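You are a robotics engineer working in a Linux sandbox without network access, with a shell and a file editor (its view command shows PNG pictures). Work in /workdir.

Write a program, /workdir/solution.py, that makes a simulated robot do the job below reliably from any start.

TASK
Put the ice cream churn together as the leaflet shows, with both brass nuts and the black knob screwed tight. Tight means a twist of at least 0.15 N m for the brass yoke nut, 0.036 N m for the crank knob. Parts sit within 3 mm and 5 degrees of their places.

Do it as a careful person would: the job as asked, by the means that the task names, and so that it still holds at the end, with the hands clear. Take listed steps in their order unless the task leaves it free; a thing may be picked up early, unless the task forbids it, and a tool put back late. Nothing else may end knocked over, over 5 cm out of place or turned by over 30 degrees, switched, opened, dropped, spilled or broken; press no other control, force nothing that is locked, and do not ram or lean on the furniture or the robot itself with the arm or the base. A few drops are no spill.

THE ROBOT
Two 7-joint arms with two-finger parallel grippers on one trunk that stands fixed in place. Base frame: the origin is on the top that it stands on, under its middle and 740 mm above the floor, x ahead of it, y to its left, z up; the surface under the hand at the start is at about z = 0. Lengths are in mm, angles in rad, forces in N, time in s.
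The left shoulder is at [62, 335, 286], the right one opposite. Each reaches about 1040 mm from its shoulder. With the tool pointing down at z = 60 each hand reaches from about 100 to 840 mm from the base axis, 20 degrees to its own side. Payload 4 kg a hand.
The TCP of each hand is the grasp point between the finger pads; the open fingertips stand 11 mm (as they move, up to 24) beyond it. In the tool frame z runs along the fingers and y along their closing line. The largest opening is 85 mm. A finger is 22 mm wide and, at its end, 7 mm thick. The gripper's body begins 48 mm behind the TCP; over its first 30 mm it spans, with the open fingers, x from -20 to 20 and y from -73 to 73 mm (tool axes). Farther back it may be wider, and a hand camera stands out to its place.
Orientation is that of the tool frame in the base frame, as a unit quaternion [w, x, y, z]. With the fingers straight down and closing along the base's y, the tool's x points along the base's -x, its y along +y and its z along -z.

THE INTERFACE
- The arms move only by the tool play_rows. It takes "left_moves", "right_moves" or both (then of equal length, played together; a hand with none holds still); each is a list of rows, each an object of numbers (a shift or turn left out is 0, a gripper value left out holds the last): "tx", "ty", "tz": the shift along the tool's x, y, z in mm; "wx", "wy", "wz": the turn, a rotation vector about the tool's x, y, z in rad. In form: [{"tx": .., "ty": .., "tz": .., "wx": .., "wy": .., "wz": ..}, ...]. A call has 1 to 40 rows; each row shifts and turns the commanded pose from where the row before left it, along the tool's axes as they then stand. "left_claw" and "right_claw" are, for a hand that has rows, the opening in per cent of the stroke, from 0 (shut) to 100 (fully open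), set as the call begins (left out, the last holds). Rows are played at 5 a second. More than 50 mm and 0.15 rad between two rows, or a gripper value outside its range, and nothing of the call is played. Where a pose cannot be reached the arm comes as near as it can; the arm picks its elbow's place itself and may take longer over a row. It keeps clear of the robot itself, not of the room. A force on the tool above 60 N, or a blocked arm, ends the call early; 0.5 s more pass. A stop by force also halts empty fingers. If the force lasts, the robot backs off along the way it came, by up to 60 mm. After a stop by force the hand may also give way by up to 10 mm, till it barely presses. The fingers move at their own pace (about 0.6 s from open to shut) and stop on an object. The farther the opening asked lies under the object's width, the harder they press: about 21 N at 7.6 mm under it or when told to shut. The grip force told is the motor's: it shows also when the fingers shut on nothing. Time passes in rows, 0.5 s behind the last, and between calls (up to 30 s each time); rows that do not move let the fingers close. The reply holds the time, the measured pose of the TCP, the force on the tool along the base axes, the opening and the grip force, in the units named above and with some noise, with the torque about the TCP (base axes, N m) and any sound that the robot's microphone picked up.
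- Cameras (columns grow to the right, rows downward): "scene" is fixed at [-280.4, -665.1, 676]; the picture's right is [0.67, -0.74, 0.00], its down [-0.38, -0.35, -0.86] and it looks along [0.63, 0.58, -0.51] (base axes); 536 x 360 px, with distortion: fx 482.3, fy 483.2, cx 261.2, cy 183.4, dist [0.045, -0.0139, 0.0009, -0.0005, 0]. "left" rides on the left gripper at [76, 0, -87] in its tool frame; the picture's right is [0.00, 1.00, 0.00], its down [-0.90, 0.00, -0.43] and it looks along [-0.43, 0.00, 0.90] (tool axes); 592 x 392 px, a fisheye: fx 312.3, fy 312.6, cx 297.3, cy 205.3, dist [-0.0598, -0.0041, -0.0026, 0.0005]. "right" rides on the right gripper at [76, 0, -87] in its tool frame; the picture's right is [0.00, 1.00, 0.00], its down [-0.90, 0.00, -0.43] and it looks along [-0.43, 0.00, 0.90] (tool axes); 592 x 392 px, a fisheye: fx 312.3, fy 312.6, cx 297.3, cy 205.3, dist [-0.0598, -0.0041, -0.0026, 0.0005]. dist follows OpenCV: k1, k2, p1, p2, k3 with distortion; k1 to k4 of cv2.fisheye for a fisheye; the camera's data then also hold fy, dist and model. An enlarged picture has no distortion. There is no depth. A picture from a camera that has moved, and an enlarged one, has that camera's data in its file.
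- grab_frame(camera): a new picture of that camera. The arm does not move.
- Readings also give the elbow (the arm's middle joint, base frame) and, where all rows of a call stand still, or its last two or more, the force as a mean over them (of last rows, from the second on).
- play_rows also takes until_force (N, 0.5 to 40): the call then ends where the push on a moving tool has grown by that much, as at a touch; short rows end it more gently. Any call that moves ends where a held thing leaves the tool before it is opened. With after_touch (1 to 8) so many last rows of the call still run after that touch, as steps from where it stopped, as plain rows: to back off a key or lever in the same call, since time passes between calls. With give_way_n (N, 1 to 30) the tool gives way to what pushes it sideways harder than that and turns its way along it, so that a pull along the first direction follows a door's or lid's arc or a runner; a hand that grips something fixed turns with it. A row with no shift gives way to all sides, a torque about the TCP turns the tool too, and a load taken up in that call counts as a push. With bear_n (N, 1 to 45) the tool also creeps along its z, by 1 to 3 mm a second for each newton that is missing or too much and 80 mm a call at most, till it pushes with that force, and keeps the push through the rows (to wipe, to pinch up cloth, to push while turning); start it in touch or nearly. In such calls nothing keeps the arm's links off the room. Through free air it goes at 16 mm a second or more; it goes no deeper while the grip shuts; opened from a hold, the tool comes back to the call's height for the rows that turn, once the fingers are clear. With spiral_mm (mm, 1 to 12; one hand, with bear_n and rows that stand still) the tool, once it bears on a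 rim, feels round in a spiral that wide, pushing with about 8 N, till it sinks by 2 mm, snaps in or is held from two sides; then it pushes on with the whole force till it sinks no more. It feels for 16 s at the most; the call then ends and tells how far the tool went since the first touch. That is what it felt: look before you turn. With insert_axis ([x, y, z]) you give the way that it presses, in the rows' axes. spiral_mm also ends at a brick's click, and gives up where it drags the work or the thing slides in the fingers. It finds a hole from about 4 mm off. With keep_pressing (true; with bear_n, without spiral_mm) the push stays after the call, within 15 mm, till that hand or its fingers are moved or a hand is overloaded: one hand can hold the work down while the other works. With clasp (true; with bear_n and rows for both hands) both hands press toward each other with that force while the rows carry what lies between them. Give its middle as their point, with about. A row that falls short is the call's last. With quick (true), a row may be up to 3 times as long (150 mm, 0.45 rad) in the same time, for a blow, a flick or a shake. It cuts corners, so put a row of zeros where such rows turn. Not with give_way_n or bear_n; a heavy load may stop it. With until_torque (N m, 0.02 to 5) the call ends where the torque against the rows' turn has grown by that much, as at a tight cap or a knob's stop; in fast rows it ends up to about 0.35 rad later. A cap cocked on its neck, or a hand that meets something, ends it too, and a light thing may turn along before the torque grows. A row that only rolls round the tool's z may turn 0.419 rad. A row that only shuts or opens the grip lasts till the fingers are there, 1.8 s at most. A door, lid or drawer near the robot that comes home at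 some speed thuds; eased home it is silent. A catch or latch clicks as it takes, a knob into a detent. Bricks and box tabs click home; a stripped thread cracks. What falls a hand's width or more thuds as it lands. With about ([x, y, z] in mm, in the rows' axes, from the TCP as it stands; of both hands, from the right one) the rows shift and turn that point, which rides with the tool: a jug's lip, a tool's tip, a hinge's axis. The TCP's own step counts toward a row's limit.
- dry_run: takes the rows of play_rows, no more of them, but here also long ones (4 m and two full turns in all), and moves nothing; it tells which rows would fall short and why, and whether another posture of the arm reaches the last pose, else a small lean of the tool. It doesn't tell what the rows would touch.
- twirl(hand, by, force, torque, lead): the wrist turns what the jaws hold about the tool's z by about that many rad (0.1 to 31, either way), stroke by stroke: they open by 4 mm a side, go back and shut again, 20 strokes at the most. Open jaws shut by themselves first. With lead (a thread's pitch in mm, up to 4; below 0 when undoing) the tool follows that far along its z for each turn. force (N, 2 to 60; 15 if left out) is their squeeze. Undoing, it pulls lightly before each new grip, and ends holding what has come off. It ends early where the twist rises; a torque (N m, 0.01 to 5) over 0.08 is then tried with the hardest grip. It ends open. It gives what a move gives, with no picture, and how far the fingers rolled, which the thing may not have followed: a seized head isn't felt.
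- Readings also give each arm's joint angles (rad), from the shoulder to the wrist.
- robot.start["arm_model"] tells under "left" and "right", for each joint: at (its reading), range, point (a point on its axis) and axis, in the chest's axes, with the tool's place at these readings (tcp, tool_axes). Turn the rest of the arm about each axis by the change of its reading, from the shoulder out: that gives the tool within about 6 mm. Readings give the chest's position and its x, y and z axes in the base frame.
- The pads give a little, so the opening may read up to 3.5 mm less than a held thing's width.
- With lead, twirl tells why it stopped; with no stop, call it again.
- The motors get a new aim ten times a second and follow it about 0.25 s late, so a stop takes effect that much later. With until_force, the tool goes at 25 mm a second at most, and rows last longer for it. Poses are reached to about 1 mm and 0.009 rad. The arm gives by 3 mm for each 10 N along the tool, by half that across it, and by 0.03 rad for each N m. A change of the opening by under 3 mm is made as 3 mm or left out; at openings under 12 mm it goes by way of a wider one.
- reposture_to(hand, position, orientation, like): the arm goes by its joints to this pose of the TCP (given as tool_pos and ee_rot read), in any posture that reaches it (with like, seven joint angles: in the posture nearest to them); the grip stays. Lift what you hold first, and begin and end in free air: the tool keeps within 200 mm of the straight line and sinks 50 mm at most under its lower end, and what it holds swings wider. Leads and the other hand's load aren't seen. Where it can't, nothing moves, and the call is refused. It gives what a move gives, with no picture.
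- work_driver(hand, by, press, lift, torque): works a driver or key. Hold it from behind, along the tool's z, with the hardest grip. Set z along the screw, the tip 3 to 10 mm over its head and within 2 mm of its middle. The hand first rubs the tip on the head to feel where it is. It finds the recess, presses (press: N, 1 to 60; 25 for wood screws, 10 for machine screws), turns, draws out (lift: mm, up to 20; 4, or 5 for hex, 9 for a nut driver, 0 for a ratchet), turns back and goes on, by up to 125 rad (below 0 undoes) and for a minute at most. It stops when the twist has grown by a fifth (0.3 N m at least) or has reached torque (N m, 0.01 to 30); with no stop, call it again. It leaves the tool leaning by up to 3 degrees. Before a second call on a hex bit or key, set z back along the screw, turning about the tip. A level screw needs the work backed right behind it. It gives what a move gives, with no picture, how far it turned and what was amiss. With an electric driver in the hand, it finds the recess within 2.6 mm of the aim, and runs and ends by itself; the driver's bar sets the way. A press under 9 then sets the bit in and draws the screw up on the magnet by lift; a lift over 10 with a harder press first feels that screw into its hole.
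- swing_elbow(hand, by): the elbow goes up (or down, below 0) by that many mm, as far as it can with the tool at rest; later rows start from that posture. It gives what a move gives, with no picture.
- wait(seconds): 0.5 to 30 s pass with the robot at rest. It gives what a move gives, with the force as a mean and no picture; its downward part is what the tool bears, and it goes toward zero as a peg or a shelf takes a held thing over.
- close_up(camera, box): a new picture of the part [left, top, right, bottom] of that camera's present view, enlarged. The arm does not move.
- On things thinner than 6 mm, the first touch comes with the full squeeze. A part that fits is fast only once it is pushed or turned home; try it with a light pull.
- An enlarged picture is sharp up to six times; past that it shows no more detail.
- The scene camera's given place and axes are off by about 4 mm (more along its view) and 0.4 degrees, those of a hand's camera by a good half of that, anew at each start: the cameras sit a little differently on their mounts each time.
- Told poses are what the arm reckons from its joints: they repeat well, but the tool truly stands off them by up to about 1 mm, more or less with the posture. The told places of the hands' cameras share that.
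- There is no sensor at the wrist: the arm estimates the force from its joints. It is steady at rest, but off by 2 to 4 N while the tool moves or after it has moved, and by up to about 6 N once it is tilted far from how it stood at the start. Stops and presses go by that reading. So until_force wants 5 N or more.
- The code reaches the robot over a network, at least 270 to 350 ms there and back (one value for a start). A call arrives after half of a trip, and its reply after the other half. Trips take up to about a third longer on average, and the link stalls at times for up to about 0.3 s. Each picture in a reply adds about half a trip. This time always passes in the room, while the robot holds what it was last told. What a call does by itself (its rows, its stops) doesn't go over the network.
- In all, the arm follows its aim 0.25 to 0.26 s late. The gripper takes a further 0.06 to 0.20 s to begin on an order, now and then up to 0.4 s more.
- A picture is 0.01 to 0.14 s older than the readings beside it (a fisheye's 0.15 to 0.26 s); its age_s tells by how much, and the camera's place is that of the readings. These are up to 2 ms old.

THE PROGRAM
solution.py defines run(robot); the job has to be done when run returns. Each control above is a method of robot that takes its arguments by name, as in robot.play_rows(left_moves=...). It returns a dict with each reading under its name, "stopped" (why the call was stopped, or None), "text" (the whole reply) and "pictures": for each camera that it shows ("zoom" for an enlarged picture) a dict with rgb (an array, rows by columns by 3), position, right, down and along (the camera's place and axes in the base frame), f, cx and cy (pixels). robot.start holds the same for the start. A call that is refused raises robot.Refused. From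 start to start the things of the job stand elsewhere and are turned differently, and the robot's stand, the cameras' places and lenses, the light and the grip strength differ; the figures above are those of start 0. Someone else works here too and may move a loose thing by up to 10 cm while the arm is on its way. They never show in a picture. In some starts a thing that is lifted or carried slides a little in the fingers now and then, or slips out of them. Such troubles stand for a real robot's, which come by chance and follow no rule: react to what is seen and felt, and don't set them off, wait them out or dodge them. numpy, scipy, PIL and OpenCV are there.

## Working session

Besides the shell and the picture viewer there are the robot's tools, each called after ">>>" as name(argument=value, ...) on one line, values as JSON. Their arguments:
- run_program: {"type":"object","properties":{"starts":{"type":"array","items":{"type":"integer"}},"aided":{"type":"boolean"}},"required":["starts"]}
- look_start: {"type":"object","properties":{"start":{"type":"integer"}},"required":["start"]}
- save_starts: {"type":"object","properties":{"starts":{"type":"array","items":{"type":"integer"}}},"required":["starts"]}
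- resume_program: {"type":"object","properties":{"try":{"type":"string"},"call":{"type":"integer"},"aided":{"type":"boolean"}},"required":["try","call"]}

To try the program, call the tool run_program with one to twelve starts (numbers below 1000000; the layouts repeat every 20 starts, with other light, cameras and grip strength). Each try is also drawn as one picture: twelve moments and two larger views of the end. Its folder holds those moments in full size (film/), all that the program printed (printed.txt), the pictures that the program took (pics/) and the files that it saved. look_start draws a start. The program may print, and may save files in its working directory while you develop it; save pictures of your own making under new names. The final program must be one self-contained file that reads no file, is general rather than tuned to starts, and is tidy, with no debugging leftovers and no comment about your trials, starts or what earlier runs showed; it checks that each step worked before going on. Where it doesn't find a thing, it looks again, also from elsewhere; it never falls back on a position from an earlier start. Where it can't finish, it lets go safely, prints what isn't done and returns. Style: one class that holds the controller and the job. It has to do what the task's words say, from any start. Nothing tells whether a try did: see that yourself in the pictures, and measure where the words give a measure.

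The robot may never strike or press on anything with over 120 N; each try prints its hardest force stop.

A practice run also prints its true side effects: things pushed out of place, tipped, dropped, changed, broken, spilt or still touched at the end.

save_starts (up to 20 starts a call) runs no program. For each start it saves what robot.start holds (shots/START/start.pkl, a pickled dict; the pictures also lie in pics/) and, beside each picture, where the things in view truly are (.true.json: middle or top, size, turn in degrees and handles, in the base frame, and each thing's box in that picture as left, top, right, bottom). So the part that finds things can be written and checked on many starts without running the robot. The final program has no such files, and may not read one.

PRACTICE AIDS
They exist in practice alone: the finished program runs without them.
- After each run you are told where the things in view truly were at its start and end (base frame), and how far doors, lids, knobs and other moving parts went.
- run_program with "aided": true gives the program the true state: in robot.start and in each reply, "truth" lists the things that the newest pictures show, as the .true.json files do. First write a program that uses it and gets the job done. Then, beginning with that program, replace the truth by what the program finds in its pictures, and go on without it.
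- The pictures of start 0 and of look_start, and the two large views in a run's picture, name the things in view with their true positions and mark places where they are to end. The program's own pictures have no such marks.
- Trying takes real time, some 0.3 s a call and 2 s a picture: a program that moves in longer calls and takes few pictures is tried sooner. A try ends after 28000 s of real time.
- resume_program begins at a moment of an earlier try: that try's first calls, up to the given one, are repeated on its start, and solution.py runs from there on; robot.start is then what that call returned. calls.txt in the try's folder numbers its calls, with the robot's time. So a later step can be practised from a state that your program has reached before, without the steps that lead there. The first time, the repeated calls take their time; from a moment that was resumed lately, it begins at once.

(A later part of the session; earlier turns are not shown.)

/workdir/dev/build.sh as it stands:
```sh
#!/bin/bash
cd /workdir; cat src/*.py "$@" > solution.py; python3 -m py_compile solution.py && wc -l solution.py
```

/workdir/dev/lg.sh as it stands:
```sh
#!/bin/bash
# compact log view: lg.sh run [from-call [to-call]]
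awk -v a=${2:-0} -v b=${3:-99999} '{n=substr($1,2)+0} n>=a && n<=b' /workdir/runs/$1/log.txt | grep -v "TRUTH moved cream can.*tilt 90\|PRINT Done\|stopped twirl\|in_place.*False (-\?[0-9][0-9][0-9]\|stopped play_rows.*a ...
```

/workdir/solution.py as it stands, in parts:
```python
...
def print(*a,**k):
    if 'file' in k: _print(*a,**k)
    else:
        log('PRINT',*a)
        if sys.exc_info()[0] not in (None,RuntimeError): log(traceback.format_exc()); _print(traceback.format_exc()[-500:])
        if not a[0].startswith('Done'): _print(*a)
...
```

>>> run_program(starts=[141,140,156,143,146,152], aided=true)

```text
start 141: the program ran to its end; ended at 2374 s after 1104 calls; force stops 0; side effects: none; picture: runs/050_start141/film.png
truly, at the start (base frame, mm): ice cream pail middle [212.0, 7.0, 72.0], turned -161.0 degrees; cream can middle [310.0, 269.0, 63.0], turned 20.0 degrees; ice cream dasher middle [432.0, 188.0, 77.0], turned -84.0 degrees; can cover middle [169.0, 299.0, 21.0], turned -108.0 degrees; churn yoke middle [306.0, -290.0, 23.0], turned -178.0 degrees; ice cream crank middle [382.0, -194.0, 21.0], turned 88.0 degrees; brass yoke nut middle [242.0, 162.0, 18.0], turned 6.0 degrees; brass yoke nut middle [184.0, -134.0, 18.0], turned -19.0 degrees; crank knob middle [222.0, -224.0, 24.0], turned 79.0 degrees; churn leaflet middle [516.0, 10.0, 133.0], turned -90.0 degrees; left churn board middle [255.0, 245.0, 5.0], turned -90.0 degrees; right churn board middle [254.0, -222.0, 5.0], turned -91.0 degrees; small yellow t-shirt middle [383.0, 480.0, 38.0], its own corners (two of the hem, then the upper outer ends) [[383.0, 468.0, 27.0], [397.0, 486.0, 5.0], [324.0, 502.0, 5.0], [465.0, 520.0, 7.0]], the middle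 of its top edge [390.0, 541.0, 5.0], 18% lying open; ironing basket middle [380.0, 487.0, 23.0], turned 0.0 degrees
truly, at the end (base frame, mm): ice cream pail middle [212.0, 7.0, 72.0], turned -161.0 degrees; cream can middle [213.0, 7.0, 68.0], turned 26.0 degrees; ice cream dasher middle [213.0, 8.0, 102.0], turned -168.0 degrees; can cover middle [213.0, 8.0, 128.0], turned -96.0 degrees; churn yoke middle [213.0, 7.0, 142.0], turned -161.0 degrees; ice cream crank middle [221.0, -17.0, 180.0], turned -71.0 degrees; brass yoke nut middle [295.0, 36.0, 138.0], turned 9.0 degrees; brass yoke nut middle [129.0, -21.0, 138.0], turned -109.0 degrees; crank knob middle [213.0, 8.0, 186.0], turned 32.0 degrees; small yellow t-shirt middle [383.0, 480.0, 38.0], its own corners (two of the hem, then the upper outer ends) [[383.0, 468.0, 27.0], [397.0, 486.0, 5.0], [324.0, 502.0, 5.0], [465.0, 520.0, 7.0]], the middle of its top edge [390.0, 541.0, 5.0], 18% lying open; ironing basket middle [380.0, 487.0, 23.0], turned 0.0 degrees
The churn is put together.
calls 1104 clock 2374.1 real 2026

start 140: the program ran to its end; ended at 2577 s after 1219 calls; force stops 0; side effects: none; picture: runs/050_start140/film.png
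truly, at the start (base frame, mm): ice cream pail middle [293.0, -42.0, 72.0], turned 21.0 degrees; cream can middle [333.0, 259.0, 63.0], turned 179.0 degrees; ice cream dasher middle [355.0, 164.0, 92.0], turned -110.0 degrees; can cover middle [249.0, 254.0, 21.0], turned -36.0 degrees; churn yoke middle [396.0, -363.0, 23.0], turned 142.0 degrees; ice cream crank middle [446.0, -227.0, 12.0], turned -88.0 degrees; brass yoke nut middle [252.0, 160.0, 18.0], turned 9.0 degrees; brass yoke nut middle [250.0, -184.0, 18.0], turned 35.0 degrees; crank knob middle [237.0, -264.0, 24.0], turned -94.0 degrees; churn leaflet middle [565.0, -40.0, 133.0], turned -90.0 degrees; right churn board middle [297.0, -279.0, 5.0], turned -94.0 degrees; left churn board middle [311.0, 204.0, 5.0], turned -91.0 degrees
truly, at the end (base frame, mm): ice cream pail middle [293.0, -42.0, 72.0], turned 20.0 degrees; cream can middle [292.0, -43.0, 68.0], turned 171.0 degrees; ice cream dasher middle [292.0, -41.0, 102.0], turned -170.0 degrees; can cover middle [292.0, -42.0, 128.0], turned -44.0 degrees; churn yoke middle [292.0, -42.0, 142.0], turned -160.0 degrees; ice cream crank middle [301.0, -67.0, 180.0], turned -70.0 degrees; brass yoke nut middle [375.0, -12.0, 138.0], turned 35.0 degrees; brass yoke nut middle [210.0, -73.0, 138.0], turned 2.0 degrees; crank knob middle [292.0, -41.0, 186.0], turned -37.0 degrees; small yellow t-shirt middle [433.0, 430.0, 38.0], its own corners (two of the hem, then the upper outer ends) [[433.0, 418.0, 27.0], [447.0, 436.0, 5.0], [374.0, 452.0, 5.0], [515.0, 470.0, 7.0]], the middle of its top edge [440.0, 491.0, 5.0], 18% lying open; ironing basket middle [430.0, 437.0, 23.0], turned 0.0 degrees
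Setback: the dasher slipped out of the fingers.
Setback: the first nut is no longer where it was.
The churn is put together.
calls 1219 clock 2576.9 real 2209

start 156: the program ran to its end; ended at 2409 s after 1088 calls; force stops 0; side effects: none; picture: runs/050_start156/film.png
truly, at the start (base frame, mm): ice cream pail middle [273.0, 63.0, 72.0], turned -95.0 degrees; cream can middle [407.0, 340.0, 63.0], turned -79.0 degrees; ice cream dasher middle [398.0, 244.0, 92.0], turned -64.0 degrees; can cover middle [265.0, 326.0, 21.0], turned -126.0 degrees; churn yoke middle [388.0, -275.0, 23.0], turned 102.0 degrees; ice cream crank middle [415.0, -33.0, 12.0], turned 170.0 degrees; brass yoke nut middle [250.0, 222.0, 18.0], turned 23.0 degrees; brass yoke nut middle [223.0, -90.0, 18.0], turned -50.0 degrees; crank knob middle [226.0, -190.0, 24.0], turned -137.0 degrees; churn leaflet middle [569.0, 45.0, 133.0], turned -91.0 degrees; right churn board middle [305.0, -175.0, 5.0], turned -90.0 degrees; left churn board middle [315.0, 303.0, 5.0], turned -82.0 degrees
truly, at the end (base frame, mm): ice cream pail middle [273.0, 63.0, 72.0], turned -95.0 degrees; cream can middle [273.0, 63.0, 68.0], turned -84.0 degrees; ice cream dasher middle [272.0, 63.0, 102.0], turned 166.0 degrees; can cover middle [272.0, 62.0, 128.0], turned -123.0 degrees; churn yoke middle [272.0, 62.0, 142.0], turned 85.0 degrees; ice cream crank middle [299.0, 60.0, 180.0], turned -6.0 degrees; brass yoke nut middle [280.0, 150.0, 138.0], turned -129.0 degrees; brass yoke nut middle [265.0, -25.0, 138.0], turned -175.0 degrees; crank knob middle [272.0, 63.0, 186.0], turned -176.0 degrees; small yellow t-shirt middle [433.0, 530.0, 38.0], its own corners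 (two of the hem, then the upper outer ends) [[433.0, 518.0, 27.0], [447.0, 536.0, 5.0], [374.0, 552.0, 5.0], [515.0, 570.0, 7.0]], the middle of its top edge [440.0, 591.0, 5.0], 18% lying open; ironing basket middle [430.0, 537.0, 23.0], turned 0.0 degrees
The churn is put together.
calls 1088 clock 2408.6 real 2039

start 143: the program ran to its end; ended at 2784 s after 1251 calls; force stops 0; side effects: none; picture: runs/050_start143/film.png
truly, at the start (base frame, mm): ice cream pail middle [322.0, 132.0, 72.0], turned 12.0 degrees; cream can middle [536.0, 450.0, 29.0], turned 96.0 degrees; ice cream dasher middle [396.0, 314.0, 92.0], turned -124.0 degrees; can cover middle [250.0, 402.0, 21.0], turned -130.0 degrees; churn yoke middle [345.0, -176.0, 27.0], turned 2.0 degrees; ice cream crank middle [402.0, -15.0, 30.0], turned 9.0 degrees; brass yoke nut middle [268.0, 256.0, 18.0], turned -139.0 degrees; brass yoke nut middle [291.0, -47.0, 18.0], turned -111.0 degrees; crank knob middle [280.0, -108.0, 24.0], turned -88.0 degrees; small yellow t-shirt middle [483.0, 579.0, 38.0], its own corners (two of the hem, then the upper outer ends) [[483.0, 568.0, 27.0], [497.0, 586.0, 5.0], [424.0, 602.0, 5.0], [565.0, 620.0, 7.0]], the middle of its top edge [490.0, 641.0, 5.0], 18% lying open; left churn board middle [355.0, 345.0, 5.0], turned -90.0 degrees; churn leaflet middle [599.0, 134.0, 133.0], turned -89.0 degrees; right churn board middle [340.0, -116.0, 5.0], turned -88.0 degrees; ironing basket middle [480.0, 587.0, 23.0], turned 0.0 degrees
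truly, at the end (base frame, mm): ice cream pail middle [322.0, 132.0, 72.0], turned 11.0 degrees; cream can middle [322.0, 132.0, 68.0], turned -83.0 degrees; ice cream dasher middle [320.0, 132.0, 102.0], turned 3.0 degrees; can cover middle [321.0, 132.0, 128.0], turned -125.0 degrees; churn yoke middle [321.0, 132.0, 142.0], turned 11.0 degrees; ice cream crank middle [315.0, 159.0, 180.0], turned 100.0 degrees; brass yoke nut middle [408.0, 149.0, 138.0], turned -89.0 degrees; brass yoke nut middle [235.0, 115.0, 138.0], turned 150.0 degrees; crank knob middle [320.0, 132.0, 186.0], turned 176.0 degrees; small yellow t-shirt middle [483.0, 580.0, 38.0], its own corners (two of the hem, then the upper outer ends) [[484.0, 568.0, 27.0], [497.0, 586.0, 5.0], [424.0, 602.0, 5.0], [565.0, 620.0, 7.0]], the middle of its top edge [490.0, 641.0, 5.0], 18% lying open; ironing basket middle [480.0, 587.0, 23.0], turned 0.0 degrees
Setback: the dasher did not go home.
Setback: the second nut slipped out of the fingers.
The churn is put together.
calls 1251 clock 2783.5 real 2233

start 146: the program ran to its end; ended at 2494 s after 1198 calls; force stops 0; side effects: none; picture: runs/050_start146/film.png
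truly, at the start (base frame, mm): ice cream pail middle [353.0, 65.0, 72.0], turned -177.0 degrees; cream can middle [546.0, 335.0, 28.0], turned -80.0 degrees; ice cream dasher middle [379.0, 373.0, 92.0], turned 33.0 degrees; can cover middle [261.0, 236.0, 21.0], turned -100.0 degrees; churn yoke middle [430.0, -248.0, 23.0], turned -24.0 degrees; ice cream crank middle [391.0, -136.0, 30.0], turned 0.0 degrees; brass yoke nut middle [337.0, 276.0, 18.0], turned 129.0 degrees; brass yoke nut middle [281.0, -153.0, 18.0], turned 168.0 degrees; crank knob middle [362.0, -21.0, 15.0], turned -165.0 degrees; left churn board middle [355.0, 295.0, 5.0], turned -90.0 degrees; small yellow t-shirt middle [483.0, 529.0, 38.0], its own corners (two of the hem, then the upper outer ends) [[483.0, 518.0, 27.0], [497.0, 536.0, 5.0], [424.0, 552.0, 5.0], [565.0, 570.0, 7.0]], the middle of its top edge [490.0, 591.0, 5.0], 18% lying open; churn leaflet middle [615.0, 60.0, 133.0], turned -90.0 degrees; ironing basket middle [480.0, 537.0, 23.0], turned 0.0 degrees; right churn board middle [352.0, -166.0, 5.0], turned -90.0 degrees
truly, at the end (base frame, mm): ice cream pail middle [353.0, 65.0, 72.0], turned -178.0 degrees; cream can middle [353.0, 66.0, 68.0], turned -138.0 degrees; ice cream dasher middle [354.0, 65.0, 102.0], turned -94.0 degrees; can cover middle [354.0, 66.0, 128.0], turned -117.0 degrees; churn yoke middle [354.0, 66.0, 142.0], turned 2.0 degrees; ice cream crank middle [355.0, 38.0, 180.0], turned -87.0 degrees; brass yoke nut middle [265.0, 61.0, 138.0], turned 18.0 degrees; brass yoke nut middle [441.0, 68.0, 138.0], turned 107.0 degrees; crank knob middle [354.0, 65.0, 186.0], turned 69.0 degrees; small yellow t-shirt middle [483.0, 529.0, 38.0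], its own corners (two of the hem, then the upper outer ends) [[483.0, 518.0, 27.0], [497.0, 536.0, 5.0], [424.0, 552.0, 5.0], [565.0, 570.0, 7.0]], the middle of its top edge [490.0, 591.0, 5.0], 18% lying open; ironing basket middle [480.0, 537.0, 23.0], turned 0.0 degrees
Setback: the knob is no longer where it was.
The churn is put together.
calls 1198 clock 2493.8 real 2060

start 152: the program ran to its end; ended at 2211 s after 1015 calls; force stops 0; side effects: none; picture: runs/050_start152/film.png
truly, at the start (base frame, mm): ice cream pail middle [193.0, 87.0, 72.0], turned -9.0 degrees; cream can middle [325.0, 314.0, 63.0], turned -136.0 degrees; ice cream dasher middle [358.0, 103.0, 19.0], turned 0.0 degrees; can cover middle [219.0, 346.0, 21.0], turned -87.0 degrees; churn yoke middle [260.0, -255.0, 27.0], turned -3.0 degrees; ice cream crank middle [348.0, -163.0, 30.0], turned 150.0 degrees; brass yoke nut middle [201.0, 254.0, 18.0], turned -177.0 degrees; brass yoke nut middle [205.0, -95.0, 18.0], turned 167.0 degrees; crank knob middle [232.0, -195.0, 24.0], turned -48.0 degrees; churn leaflet middle [515.0, 60.0, 133.0], turned -90.0 degrees; left churn board middle [266.0, 303.0, 5.0], turned -87.0 degrees; right churn board middle [261.0, -195.0, 5.0], turned -93.0 degrees; small yellow t-shirt middle [383.0, 529.0, 38.0], its own corners (two of the hem, then the upper outer ends) [[383.0, 518.0, 27.0], [397.0, 536.0, 5.0], [324.0, 552.0, 5.0], [465.0, 570.0, 7.0]], the middle of its top edge [390.0, 591.0, 5.0], 18% lying open; ironing basket middle [380.0, 537.0, 23.0], turned 0.0 degrees
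truly, at the end (base frame, mm): ice cream pail middle [194.0, 87.0, 72.0], turned -8.0 degrees; cream can middle [194.0, 87.0, 68.0], turned -130.0 degrees; ice cream dasher middle [193.0, 87.0, 102.0], turned -106.0 degrees; can cover middle [193.0, 86.0, 128.0], turned -90.0 degrees; churn yoke middle [194.0, 86.0, 142.0], turned -8.0 degrees; ice cream crank middle [197.0, 114.0, 180.0], turned 81.0 degrees; brass yoke nut middle [107.0, 100.0, 138.0], turned 159.0 degrees; brass yoke nut middle [281.0, 74.0, 138.0], turned -138.0 degrees; crank knob middle [193.0, 87.0, 186.0], turned -7.0 degrees; small yellow t-shirt middle [383.0, 529.0, 38.0], its own corners (two of the hem, then the upper outer ends) [[383.0, 518.0, 27.0], [397.0, 536.0, 5.0], [324.0, 552.0, 5.0], [465.0, 570.0, 7.0]], the middle of its top edge [390.0, 591.0, 5.0], 18% lying open; ironing basket middle [380.0, 537.0, 23.0], turned 0.0 degrees
The churn is put together.
calls 1015 clock 2210.5 real 1888
```

```bash
cd /workdir; n=$(grep -m1 "did not go home" runs/050_start143/log.txt | sed 's/\[\([0-9]*\).*/\1/'); W=220 dev/lg.sh 050_start143 $((n-65)) $((n+60)) | grep -v "reposture\|wound\|dry" | head -50; echo; grep -h "pick crank" -A7 runs/050_start141/log.txt | cut -c1-200; grep -h "TRUTH moved\|met something" runs/050*/log.txt | grep -v "crank\|tilt 90" | cut -c1-170 | head -40
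```

```text
[241 472s]  measure -> can (321.4,132.0,14.4 l0.1 h-168) 0.85 err[-0.6 -0.   0.4] t0 y-83.0
[241 472s] in_place -> can True (0.1,-0.2,14.4 l0.1 h-179)
[241 472s] STEP 3 mount ('dasher',)
[241 472s] locate dasher
[259 504s]  measure -> dasher (395.5,314.1,9.0 l0.0 h56) 0.54 err[-0.5  0.1 -0.5] t0 y-124.0
[259 504s] pick dasher
[263 513s]  reach left (395.5,314.1,186.6 l180.0 h-97) pitch 0 direct True open 25 w 8.9 [ 0.2  0.2  0.2  2.  -0.1  0.9  1.7]
[268 520s] pick -> True w 8.7 ag 0.59
[268 520s] insert dasher
[273 530s]  reach left (321.4,131.9,306.6 l180.0 h-95) [ 0.6  0.1 -0.1  1.8  0.   1.3  1. ]
[280 538s]  sight_seat -> (321.3,131.9,18.0 l0.0 h-169) [321.3 131.9  18. ] [('0.84', '(321.1,132.1,14.7 l0.1 h-169)')]
[282 540s]  look_in_hand -> change 1.0 score 0.59 first 0.58 (321.2,132.1,163.9 l0.4 h57) err[-0.8  0.7  0.4] t0 y-123.0 w 8.7
[286 570s]  spiral the left tool went since the first touch: [0.5, 2.8, -0.4]
[289 575s]  set_down
[294 593s]   reach left (220.5,612.0,166.8 l179.8 h-92) [-0.5  0.3  0.7  2.1 -0.2  0.8  2.9]
[296 595s]   look_in_hand -> change 3.7 score 0.63 first 0.61 (218.9,612.7,21.4 l0.7 h63) err[-0.8 -0.2  1.9] t1 y-117.0 w 8.7
[299 602s]   let_go dasher (219.6,611.6,1.7 l0.4 h60) F [2.7, -0.3, 0.6]
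[301 604s]  !! insert the dasher did not go home
[301 604s]     best agreement 0.63
[301 604s] PRINT Setback: the dasher did not go home.
[301 604s] locate dasher
[320 634s]  measure -> dasher (220.2,612.5,0.0 l0.0 h60) 0.56 err[-0.8  0.5 -0.5] t0 y-120.0
[320 634s] in_place -> dasher False (-3.2,490.8,0.0 l0.0 h49)
[320 634s] pick dasher
[324 642s]  reach left (220.2,612.4,177.6 l180.0 h-87) pitch 0 direct True open 25 w 8.9 [-0.6  0.2  0.6  2.1 -0.2  0.9  2.8]
[329 649s] pick -> True w 8.7 ag 0.58
[329 649s] insert dasher
[334 663s]  reach left (321.3,131.9,306.6 l180.0 h-91) [ 0.4  0.1 -0.3  1.8  0.   1.3  0.9]
[341 671s]  sight_seat -> (321.2,133.0,18.0 l0.0 h-169) [321.2 133.   18. ] [('0.86', '(321.0,133.0,14.1 l0.1 h-169)')]
[343 673s]  look_in_hand -> change 2.5 score 0.58 first 0.58 (321.6,130.2,164.4 l0.5 h58) err[-0.5 -0.1  0.9] t0 y-122.0 w 8.7
[346 685s]  let_go dasher (320.6,132.5,18.6 l0.2 h56) F [1.2, 1.6, 0.0]
[348 688s] locate dasher

[861 1727s r1518] pick crank
[865 1746s r1527]  reach right (381.9,-164.2,73.8 l178.7 h-174) pitch 0 direct False open 36 w 20 [-0.   0.6 -0.7  2.1  0.7  0.6  2.1]
[870 1752s r1530] pick -> False w 20.4 ag 0.73
[870 1752s r1530] set_down
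[875 1768s r1540]  reach right (420.0,-322.5,63.4 l180.0 h-172) [-0.5  0.6 -0.7  2.1  0.7  0.6  2.6]
[877 1770s r1542]  look_in_hand -> change 1.1 score 0.69 first 0.69 (419.2,-378.2,25.4 l1.1 h90) err[-0.4  0.3  0.1] ttilt1 tyaw90.0 w 20.4
[879 1774s r1545]  stopped play_rows stopped in row 1 (right hand): the force on the tool changed by as much as was asked; the commanded pose now lies on the row's line, as far along as the tool go {'
[880 1776s r1546]  let_go crank (420.2,-379.0,0.3 l0.2 h90) F [-0.9, -1.0, 2.4]
--
[901 1805s r1565] pick crank
[905 1818s r1570]  reach right (420.8,-378.3,59.8 l179.9 h-90) pitch 0 direct True open 40 w 23.6 [-0.2  0.5 -0.1  2.1  0.1  0.5 -1.6]
[910 1824s r1573] pick -> True w 23.9 ag 0.66
[910 1824s r1573] insert crank
[915 1837s r1580]  reach right (210.0,8.4,227.8 l180.0 h-87) [ 0.7  0.3 -0.5  1.9  0.2  1.  -2.8]
[922 1845s r1588]  sight_seat -> (212.3,8.2,159.0 l0.0 h95) [212.3   8.2 159. ] [('0.67', '(212.2,8.5,18.6 l0.1 h95)')]
[924 1848s r1592]  look_in_hand -> change 2.0 score 0.66 first 0.59 (208.9,6.8,203.6 l3.7 h93) err[0.7 0.2 0.4] ttilt0 tyaw93.0 w 23.9
[926 1854s r1596]  stopped play_rows stopped in row 3 (right hand): the force on the tool changed by as much as was asked; the commanded pose now lies on the row's line, as far along as the tool go {'
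```

```bash
cd /workdir; awk '{n=substr($1,2)+0} n>=282 && n<=290' runs/050_start143/log.txt | cut -c1-420; awk '$1>=282 && $1<=290' runs/050_start143/calls.txt; awk '$1>=343 && $1<=347' runs/050_start143/calls.txt; echo; grep -h "spiral\|since the first touch" runs/0[2-9]*/log.txt | grep -o "^\[[0-9]* \|since the first touch.*" | paste -sd' ' | cut -c1-1500; grep -l "since the first touch" runs/0[2-9]*/log.txt
```

```text
[282 540s r603]  look_in_hand -> change 1.0 score 0.59 first 0.58 (321.2,132.1,163.9 l0.4 h57) err[-0.8  0.7  0.4] ttilt0 tyaw-123.0 w 8.7
[284 551s r610]  stopped play_rows stopped in row 5 (left hand): the force on the tool changed by as much as was asked; the commanded pose now lies on the row's line, as far along as the tool got {'until_force': 7}
[286 570s r628]  play_rows left joints allow a turn about the tool's z of: [3.491, -5.585] | the left tool went since the first touch: [0.5, 2.8, -0.4]
[287 571s r629]  stopped play_rows stopped in row 1 (left hand): the force on the tool changed by as much as was asked; the commanded pose now lies on the row's line, as far along as the tool got {'until_force': 7}
[289 575s r631]  set_down
282 540.5 s close_up
283 544.2 s play_rows
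284 551.0 s play_rows
285 552.4 s wait
286 569.8 s play_rows
287 571.2 s play_rows
288 572.6 s wait
289 574.6 s play_rows
290 575.1 s dry_run
343 673.3 s close_up
344 676.9 s play_rows
345 683.9 s play_rows
346 685.2 s wait
347 686.8 s play_rows

[644  [644  since the first touch: [-1.4, 0.6, -9.2] | head pan, tilt: [0.161, 1.122] | stops so far: 2 | stopped in row 2 (left hand): it sank and bears again, or is held from two sides; the commanded pose is now the measured one [246  since the first touch: [-0.9, 2.1, -5.3] [337  since the first touch: [-2.5, 1.0, -5.4] [454  [454  since the first touch: [-2.2, 0.7, -8.0] | stopped in row 2 (right hand): it sank and bears again, or is held from two sides; the commanded pose is now the measured one [588  [588  since the first touch: [2.2, 2.9, -8.0] | stopped in row 2 (left hand): it sank and bears again, or is held from two sides; the commanded pose is now the measured one [893  [893  since the first touch: [1.3, 2.2, -7.9] | stopped in row 2 (left hand): it sank and bears again, or is held from two sides; the commanded pose is now the measured one [925  [925  since the first touch: [3.0, 5.6, -8.5] | stopped in row 2 (right hand): it sank and bears again, or is held from two sides; the commanded pose is now the measured one [944  [944  since the first touch: [-2.3, -4.3, -11.9] | stopped in row 2 (right hand): it sank and bears again, or is held from two sides; the commanded pose is now the measured one [819  [819  since the first touch: [1.4, -0.5, -8.5] | stopped in row 2 (left hand): it sank and bears again, or is held from two sides; the commanded pose is now the measured one [796  [796  since the first touch: [-1.1, 1.1, -9.0] | stopped in row 2 (left hand): it sank 
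runs/025_start2/log.txt
runs/025_start4/log.txt
runs/025_start5/log.txt
runs/026_start7/log.txt
runs/028_start3/log.txt
runs/028_start8/log.txt
runs/039_start9/log.txt
runs/040_start31/log.txt
runs/050_start143/log.txt
```

```bash
cd /workdir; dev/build.sh; cmp solution.py tmp/clean_v9.py && echo same; awk 'length>120' solution.py; grep -n "open(\|pickle\|truth\|TODO" solution.py; grep -n "#" solution.py | grep -v -- "-----"; python3 - <<'EOF'
import ast,re
src=open('/workdir/solution.py').read(); t=ast.parse(src)
names=[n.name for n in ast.walk(t) if isinstance(n,ast.FunctionDef)]+[x.id for n in t.body if isinstance(n,ast.Assign) for x in ast.walk(n.targets[0]) if isinstance(x,ast.Name)]
print('unused:',[n for n in names if len(re.findall(r'\b'+n+r'\b',src))<2])
for f in ast.walk(t):
    if isinstance(f,ast.FunctionDef):
        st={x.id for x in ast.walk(f) if isinstance(x,ast.Name) and isinstance(x.ctx,ast.Store)}|{a.arg for a in f.args.args}
        ld={x.id for x in ast.walk(f) if isinstance(x,ast.Name) and isinstance(x.ctx,ast.Load)}
        if st-ld-{'_','self'}: print(f.name,st-ld-{'_','self'})
EOF
tail -c 300 solution.py; rm -rf runs/02*/pics runs/03*/pics; df -h /workdir | tail -1
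```

```text
2014 solution.py
same
785:    limits[:6:2] = np.minimum(limits[:6:2], 2.4)    # keeps the rolling joints off their ends
1041:        rides = abs(attitude[2, :3] @ load.held[1, :3]) > 0.7 and tilt < 1    # it would stay on the lower finger
1058:# For each part: the height of its foot when it is put in place, and when it first meets the churn.
1333:        self.take_stock(views, ("pail", "leaflet"), least=0.33)    # the views agree less well before calibration
1658:        if load.bumped and self.load_height() < 70:    # it hangs lower than was thought, and has met the table
1851:            singular = max(0, 0.5 - np.abs(joints[0, :, 1]).min())    # upper arm nearly upright
unused: ['run', '__init__']
persist(steps[0][1], *steps[0][2]):
            print(f"Done: {steps.pop(0)[0]}.")
        self.persist(self.clear_hands, attempts=3)
        print("Not done: " + "; ".join(step[0] for step in steps) + "." if steps else "The churn is put together.")


def run(robot):
    ChurnBuilder(robot).build()
/dev/vda        252G   18G   64G  22% /
```

```bash
cd /workdir; md5sum solution.py tmp/clean_v9.py; wc solution.py; python3 -c "import ast;ast.parse(open('solution.py').read())"; ls runs | tail -8
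```

```text
d1a55634c5be709b0bccafd124fde0fe  solution.py
d1a55634c5be709b0bccafd124fde0fe  tmp/clean_v9.py
  2014  12553 103808 solution.py
049_start137
049_start138
050_start140
050_start141
050_start143
050_start146
050_start152
050_start156
```

>>> run_program(starts=[167,168,169,170,171,172])

```text
start 167: the program ran to its end; ended at 2148 s after 998 calls; force stops 0; side effects: none; picture: runs/051_start167/film.png
truly, at the start (base frame, mm): ice cream pail middle [366.0, 52.0, 72.0], turned -178.0 degrees; cream can middle [409.0, 376.0, 63.0], turned -153.0 degrees; ice cream dasher middle [380.0, 252.0, 92.0], turned 144.0 degrees; can cover middle [232.0, 357.0, 17.0], turned -23.0 degrees; churn yoke middle [401.0, -272.0, 23.0], turned 160.0 degrees; ice cream crank middle [464.0, -150.0, 30.0], turned 168.0 degrees; brass yoke nut middle [268.0, 237.0, 18.0], turned 159.0 degrees; brass yoke nut middle [376.0, -182.0, 18.0], turned -131.0 degrees; crank knob middle [313.0, -91.0, 24.0], turned -6.0 degrees; churn leaflet middle [615.0, 60.0, 133.0], turned -90.0 degrees; left churn board middle [357.0, 299.0, 5.0], turned -96.0 degrees; right churn board middle [355.0, -175.0, 5.0], turned -90.0 degrees; small yellow t-shirt middle [483.0, 530.0, 38.0], its own corners (two of the hem, then the upper outer ends) [[483.0, 518.0, 27.0], [497.0, 536.0, 5.0], [424.0, 552.0, 5.0], [565.0, 570.0, 7.0]], the middle of its top edge [490.0, 591.0, 5.0], 18% lying open; ironing basket middle [480.0, 537.0, 23.0], turned 0.0 degrees
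truly, at the end (base frame, mm): ice cream pail middle [366.0, 52.0, 72.0], turned -178.0 degrees; cream can middle [366.0, 51.0, 68.0], turned -149.0 degrees; ice cream dasher middle [365.0, 53.0, 102.0], turned -95.0 degrees; can cover middle [366.0, 52.0, 128.0], turned -27.0 degrees; churn yoke middle [366.0, 52.0, 142.0], turned -178.0 degrees; ice cream crank middle [367.0, 26.0, 180.0], turned -87.0 degrees; brass yoke nut middle [454.0, 55.0, 138.0], turned 150.0 degrees; brass yoke nut middle [278.0, 49.0, 138.0], turned 109.0 degrees; crank knob middle [365.0, 53.0, 186.0], turned -111.0 degrees; small yellow t-shirt middle [483.0, 530.0, 38.0], its own corners (two of the hem, then the upper outer ends) [[483.0, 518.0, 27.0], [497.0, 536.0, 5.0], [424.0, 552.0, 5.0], [565.0, 570.0, 7.0]], the middle of its top edge [490.0, 591.0, 5.0], 18% lying open; ironing basket middle [480.0, 537.0, 23.0], turned 0.0 degrees
Done: find the parts.
Done: mount the can.
Done: mount the dasher.
Done: mount the cover.
Done: mount the yoke.
Done: tighten the first nut.
Done: tighten the second nut.
Done: tighten the first nut.
Done: mount the crank.
Done: tighten the knob.
Done: set the crank across the yoke.
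The churn is put together.

start 168: the program ran to its end; ended at 2662 s after 1240 calls; force stops 0; side effects: none; picture: runs/051_start168/film.png
truly, at the start (base frame, mm): ice cream pail middle [160.0, 55.0, 72.0], turned 84.0 degrees; cream can middle [357.0, 381.0, 63.0], turned 93.0 degrees; ice cream dasher middle [302.0, 220.0, 92.0], turned 9.0 degrees; can cover middle [188.0, 352.0, 21.0], turned -59.0 degrees; churn yoke middle [324.0, -283.0, 23.0], turned 61.0 degrees; ice cream crank middle [299.0, -104.0, 30.0], turned 76.0 degrees; brass yoke nut middle [239.0, 235.0, 18.0], turned 21.0 degrees; brass yoke nut middle [172.0, -112.0, 18.0], turned -113.0 degrees; crank knob middle [216.0, -187.0, 24.0], turned -72.0 degrees; churn leaflet middle [502.0, 97.0, 133.0], turned -90.0 degrees; left churn board middle [255.0, 295.0, 5.0], turned -90.0 degrees; right churn board middle [255.0, -182.0, 5.0], turned -90.0 degrees
truly, at the end (base frame, mm): ice cream pail middle [160.0, 56.0, 72.0], turned 83.0 degrees; cream can middle [161.0, 55.0, 68.0], turned 97.0 degrees; ice cream dasher middle [161.0, 56.0, 102.0], turned -105.0 degrees; can cover middle [160.0, 56.0, 128.0], turned -54.0 degrees; churn yoke middle [161.0, 56.0, 142.0], turned 83.0 degrees; ice cream crank middle [188.0, 53.0, 180.0], turned -7.0 degrees; brass yoke nut middle [171.0, 143.0, 138.0], turned -76.0 degrees; brass yoke nut middle [149.0, -31.0, 138.0], turned -58.0 degrees; crank knob middle [161.0, 56.0, 186.0], turned -39.0 degrees; small yellow t-shirt middle [383.0, 530.0, 38.0], its own corners (two of the hem, then the upper outer ends) [[383.0, 518.0, 27.0], [397.0, 536.0, 5.0], [324.0, 552.0, 5.0], [465.0, 570.0, 7.0]], the middle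 of its top edge [390.0, 591.0, 5.0], 18% lying open; ironing basket middle [380.0, 537.0, 23.0], turned 0.0 degrees
Done: find the parts.
Done: mount the can.
Done: mount the dasher.
Setback: the cover slipped out of the fingers.
Done: mount the cover.
Done: mount the yoke.
Setback: the first nut slipped out of the fingers.
Done: tighten the first nut.
Done: tighten the second nut.
Done: tighten the first nut.
Done: mount the crank.
Done: tighten the knob.
Done: set the crank across the yoke.
The churn is put together.

start 169: the program ran to its end; ended at 2300 s after 1051 calls; force stops 0; side effects: none; picture: runs/051_start169/film.png
truly, at the start (base frame, mm): ice cream pail middle [279.0, 62.0, 72.0], turned 156.0 degrees; cream can middle [370.0, 380.0, 63.0], turned -92.0 degrees; ice cream dasher middle [153.0, 233.0, 92.0], turned -157.0 degrees; can cover middle [192.0, 328.0, 21.0], turned -150.0 degrees; churn yoke middle [246.0, -287.0, 23.0], turned 173.0 degrees; ice cream crank middle [351.0, -80.0, 30.0], turned -172.0 degrees; brass yoke nut middle [268.0, 263.0, 18.0], turned 95.0 degrees; brass yoke nut middle [262.0, -174.0, 18.0], turned -41.0 degrees; crank knob middle [164.0, -211.0, 24.0], turned -69.0 degrees; churn leaflet middle [515.0, 60.0, 133.0], turned -90.0 degrees; right churn board middle [253.0, -180.0, 5.0], turned -88.0 degrees; left churn board middle [262.0, 291.0, 5.0], turned -93.0 degrees
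truly, at the end (base frame, mm): ice cream pail middle [279.0, 63.0, 72.0], turned 155.0 degrees; cream can middle [280.0, 63.0, 68.0], turned -88.0 degrees; ice cream dasher middle [279.0, 64.0, 102.0], turned 57.0 degrees; can cover middle [279.0, 64.0, 128.0], turned 173.0 degrees; churn yoke middle [279.0, 64.0, 142.0], turned 155.0 degrees; ice cream crank middle [290.0, 89.0, 180.0], turned 65.0 degrees; brass yoke nut middle [199.0, 99.0, 138.0], turned 72.0 degrees; brass yoke nut middle [359.0, 26.0, 138.0], turned -6.0 degrees; crank knob middle [279.0, 64.0, 186.0], turned -89.0 degrees; small yellow t-shirt middle [383.0, 530.0, 38.0], its own corners (two of the hem, then the upper outer ends) [[383.0, 518.0, 27.0], [397.0, 536.0, 5.0], [324.0, 552.0, 5.0], [465.0, 570.0, 7.0]], the middle of its top edge [390.0, 591.0, 5.0], 18% lying open; ironing basket middle [380.0, 537.0, 23.0], turned 0.0 degrees
Done: find the parts.
Done: mount the can.
Done: mount the dasher.
Done: mount the cover.
Done: mount the yoke.
Done: tighten the first nut.
Done: tighten the second nut.
Done: tighten the first nut.
Done: mount the crank.
Setback: the knob is no longer where it was.
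Done: tighten the knob.
Done: set the crank across the yoke.
The churn is put together.

start 170: the program ran to its end; ended at 2227 s after 1026 calls; force stops 0; side effects: none; picture: runs/051_start170/film.png
truly, at the start (base frame, mm): ice cream pail middle [234.0, 101.0, 72.0], turned -95.0 degrees; cream can middle [334.0, 424.0, 63.0], turned 0.0 degrees; ice cream dasher middle [385.0, 255.0, 92.0], turned 78.0 degrees; can cover middle [181.0, 405.0, 18.0], turned 81.0 degrees; churn yoke middle [362.0, -205.0, 23.0], turned 1.0 degrees; ice cream crank middle [367.0, -97.0, 30.0], turned -4.0 degrees; brass yoke nut middle [270.0, 249.0, 18.0], turned -104.0 degrees; brass yoke nut middle [281.0, -51.0, 18.0], turned -176.0 degrees; crank knob middle [285.0, -120.0, 24.0], turned 120.0 degrees; churn leaflet middle [561.0, 53.0, 133.0], turned -88.0 degrees; right churn board middle [305.0, -125.0, 5.0], turned -90.0 degrees; left churn board middle [305.0, 345.0, 5.0], turned -90.0 degrees; small yellow t-shirt middle [433.0, 579.0, 38.0], its own corners (two of the hem, then the upper outer ends) [[433.0, 568.0, 27.0], [447.0, 586.0, 5.0], [374.0, 602.0, 5.0], [515.0, 620.0, 7.0]], the middle of its top edge [440.0, 641.0, 5.0], 18% lying open
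truly, at the end (base frame, mm): ice cream pail middle [234.0, 100.0, 72.0], turned -96.0 degrees; cream can middle [234.0, 101.0, 68.0], turned -6.0 degrees; ice cream dasher middle [233.0, 100.0, 102.0], turned 76.0 degrees; can cover middle [234.0, 101.0, 128.0], turned 86.0 degrees; churn yoke middle [234.0, 101.0, 142.0], turned 83.0 degrees; ice cream crank middle [260.0, 98.0, 180.0], turned -7.0 degrees; brass yoke nut middle [243.0, 188.0, 138.0], turned 112.0 degrees; brass yoke nut middle [224.0, 13.0, 138.0], turned 72.0 degrees; crank knob middle [233.0, 101.0, 186.0], turned -96.0 degrees; small yellow t-shirt middle [433.0, 579.0, 38.0], its own corners (two of the hem, then the upper outer ends) [[433.0, 568.0, 27.0], [447.0, 586.0, 5.0], [374.0, 602.0, 5.0], [515.0, 620.0, 7.0]], the middle of its top edge [440.0, 641.0, 5.0], 18% lying open; ironing basket middle [430.0, 587.0, 23.0], turned 0.0 degrees
Done: find the parts.
Done: mount the can.
Done: mount the dasher.
Done: mount the cover.
Done: mount the yoke.
Done: tighten the first nut.
Done: tighten the second nut.
Done: tighten the first nut.
Done: mount the crank.
Done: tighten the knob.
Done: set the crank across the yoke.
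The churn is put together.

start 171: the program ran to its end; ended at 2404 s after 1173 calls; force stops 0; side effects: none; picture: runs/051_start171/film.png
truly, at the start (base frame, mm): ice cream pail middle [330.0, 49.0, 72.0], turned -178.0 degrees; cream can middle [537.0, 354.0, 28.0], turned -82.0 degrees; ice cream dasher middle [458.0, 230.0, 92.0], turned 62.0 degrees; can cover middle [265.0, 243.0, 21.0], turned -171.0 degrees; churn yoke middle [426.0, -237.0, 23.0], turned -19.0 degrees; ice cream crank middle [473.0, -117.0, 29.0], turned -52.0 degrees; brass yoke nut middle [345.0, 258.0, 18.0], turned 39.0 degrees; brass yoke nut middle [281.0, -210.0, 18.0], turned -145.0 degrees; crank knob middle [262.0, -150.0, 24.0], turned 114.0 degrees; right churn board middle [355.0, -175.0, 5.0], turned -90.0 degrees; churn leaflet middle [616.0, 81.0, 133.0], turned -90.0 degrees; left churn board middle [355.0, 295.0, 5.0], turned -90.0 degrees
truly, at the end (base frame, mm): ice cream pail middle [330.0, 49.0, 72.0], turned -177.0 degrees; cream can middle [331.0, 49.0, 68.0], turned 138.0 degrees; ice cream dasher middle [332.0, 49.0, 102.0], turned -3.0 degrees; can cover middle [331.0, 49.0, 128.0], turned -165.0 degrees; churn yoke middle [331.0, 49.0, 142.0], turned 3.0 degrees; ice cream crank middle [333.0, 22.0, 180.0], turned -87.0 degrees; brass yoke nut middle [418.0, 53.0, 138.0], turned -49.0 degrees; brass yoke nut middle [243.0, 45.0, 138.0], turned 143.0 degrees; crank knob middle [332.0, 49.0, 186.0], turned 176.0 degrees; small yellow t-shirt middle [483.0, 529.0, 38.0], its own corners (two of the hem, then the upper outer ends) [[483.0, 518.0, 27.0], [497.0, 536.0, 5.0], [424.0, 552.0, 5.0], [565.0, 570.0, 7.0]],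 the middle of its top edge [490.0, 591.0, 5.0], 18% lying open; ironing basket middle [480.0, 537.0, 23.0], turned 0.0 degrees
Done: find the parts.
Done: mount the can.
Done: mount the dasher.
Done: mount the cover.
Done: mount the yoke.
Done: tighten the first nut.
Setback: the second nut slipped out of the fingers.
Done: tighten the second nut.
Done: tighten the first nut.
Done: mount the crank.
Done: tighten the knob.
Done: set the crank across the yoke.
The churn is put together.

start 172: the program ran to its end; ended at 2205 s after 1011 calls; force stops 0; side effects: none; picture: runs/051_start172/film.png
truly, at the start (base frame, mm): ice cream pail middle [193.0, 87.0, 72.0], turned -9.0 degrees; cream can middle [324.0, 314.0, 63.0], turned -136.0 degrees; ice cream dasher middle [358.0, 103.0, 19.0], turned 0.0 degrees; can cover middle [219.0, 346.0, 21.0], turned -87.0 degrees; churn yoke middle [260.0, -255.0, 27.0], turned -2.0 degrees; ice cream crank middle [348.0, -163.0, 30.0], turned 150.0 degrees; brass yoke nut middle [201.0, 254.0, 18.0], turned -177.0 degrees; brass yoke nut middle [205.0, -95.0, 18.0], turned 167.0 degrees; crank knob middle [232.0, -195.0, 24.0], turned -48.0 degrees; churn leaflet middle [515.0, 60.0, 133.0], turned -90.0 degrees; left churn board middle [266.0, 303.0, 5.0], turned -87.0 degrees; right churn board middle [261.0, -195.0, 5.0], turned -92.0 degrees; small yellow t-shirt middle [383.0, 530.0, 38.0], its own corners (two of the hem, then the upper outer ends) [[383.0, 518.0, 27.0], [397.0, 536.0, 5.0], [324.0, 552.0, 5.0], [465.0, 570.0, 7.0]], the middle of its top edge [390.0, 591.0, 5.0], 18% lying open; ironing basket middle [380.0, 537.0, 23.0], turned 0.0 degrees
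truly, at the end (base frame, mm): ice cream pail middle [194.0, 87.0, 72.0], turned -9.0 degrees; cream can middle [193.0, 87.0, 68.0], turned -122.0 degrees; ice cream dasher middle [194.0, 88.0, 102.0], turned -106.0 degrees; can cover middle [194.0, 87.0, 128.0], turned -82.0 degrees; churn yoke middle [194.0, 87.0, 142.0], turned -9.0 degrees; ice cream crank middle [198.0, 115.0, 180.0], turned 81.0 degrees; brass yoke nut middle [107.0, 101.0, 138.0], turned -179.0 degrees; brass yoke nut middle [281.0, 74.0, 138.0], turned -141.0 degrees; crank knob middle [194.0, 88.0, 186.0], turned -8.0 degrees; small yellow t-shirt middle [383.0, 530.0, 38.0], its own corners (two of the hem, then the upper outer ends) [[383.0, 518.0, 27.0], [397.0, 536.0, 5.0], [324.0, 552.0, 5.0], [465.0, 570.0, 7.0]], the middle of its top edge [390.0, 591.0, 5.0], 18% lying open; ironing basket middle [380.0, 537.0, 23.0], turned 0.0 degrees
Done: find the parts.
Done: mount the can.
Done: mount the dasher.
Done: mount the cover.
Done: mount the yoke.
Done: tighten the first nut.
Done: tighten the second nut.
Done: tighten the first nut.
Done: mount the crank.
Done: tighten the knob.
Done: set the crank across the yoke.
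The churn is put together.
```

View /workdir/runs/051_start168/film.png

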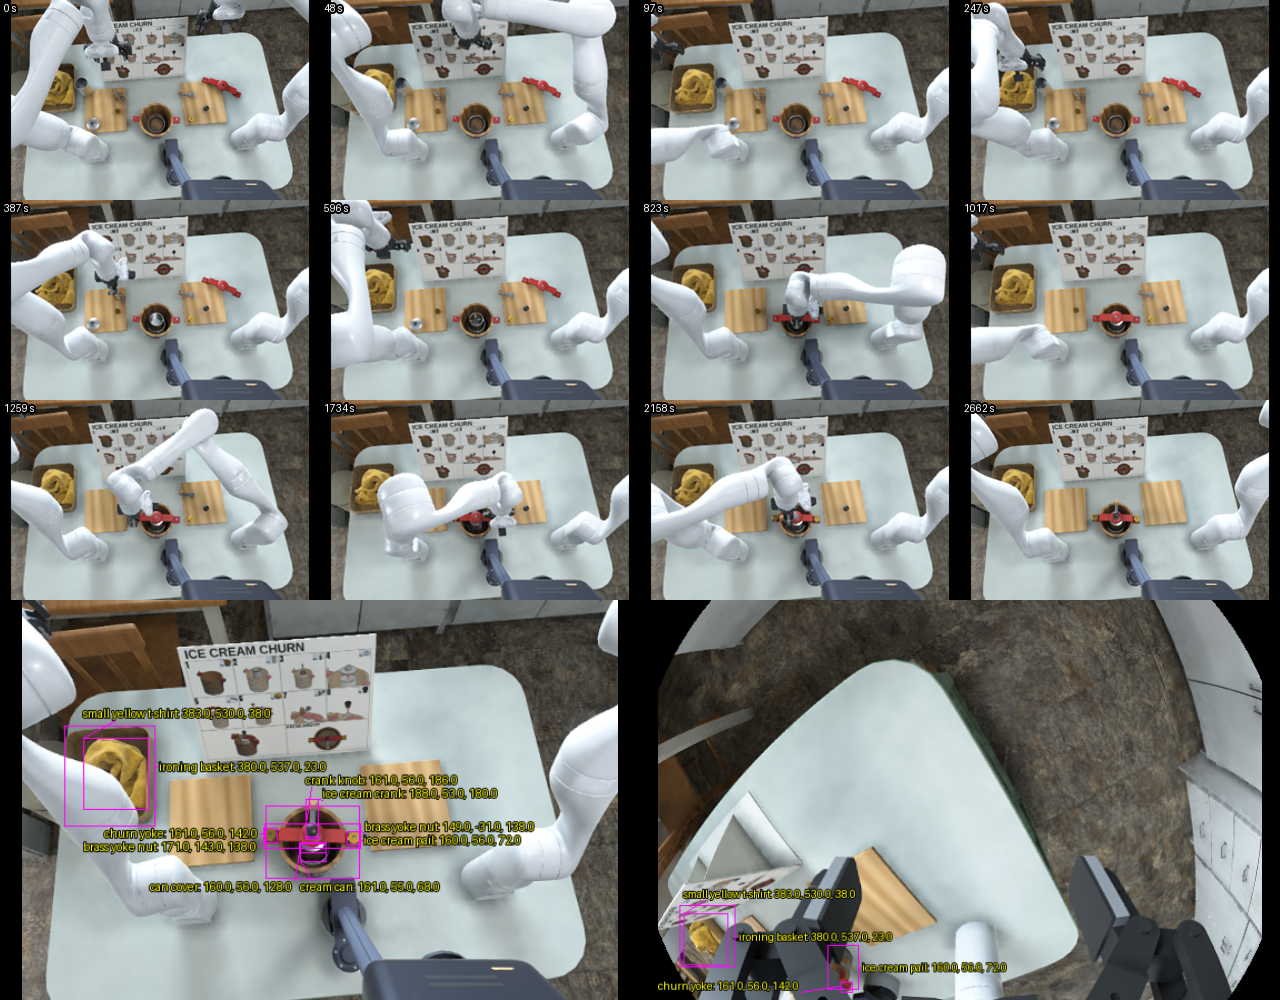

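```bash
cd /workdir; ls runs/051_start168; for s in 167 168 169 170 171 172; do echo == $s; grep -c . runs/051_start$s/calls.txt; grep -n "twirl" runs/051_start$s/calls.txt | tail -4 | cut -c1-260; done
```

```text
calls.txt
film
film.png
pics
printed.txt
solution.py
== 167
998
919:919 1862.1 s twirl
920:920 1933.9 s twirl
921:921 2003.2 s twirl
922:922 2014.9 s twirl
== 168
1240
1160:1160 2368.0 s twirl
1161:1161 2439.8 s twirl
1162:1162 2508.1 s twirl
1163:1163 2519.7 s twirl
== 169
1051
972:972 2049.1 s twirl
973:973 2110.8 s twirl
974:974 2148.4 s twirl
975:975 2159.7 s twirl
== 170
1026
941:941 1905.8 s twirl
942:942 1977.2 s twirl
943:943 2062.1 s twirl
944:944 2074.2 s twirl
== 171
1173
1096:1096 2151.3 s twirl
1097:1097 2223.1 s twirl
1098:1098 2279.1 s twirl
1099:1099 2290.6 s twirl
== 172
1011
931:931 1970.6 s twirl
932:932 2034.5 s twirl
933:933 2055.5 s twirl
934:934 2067.0 s twirl
```

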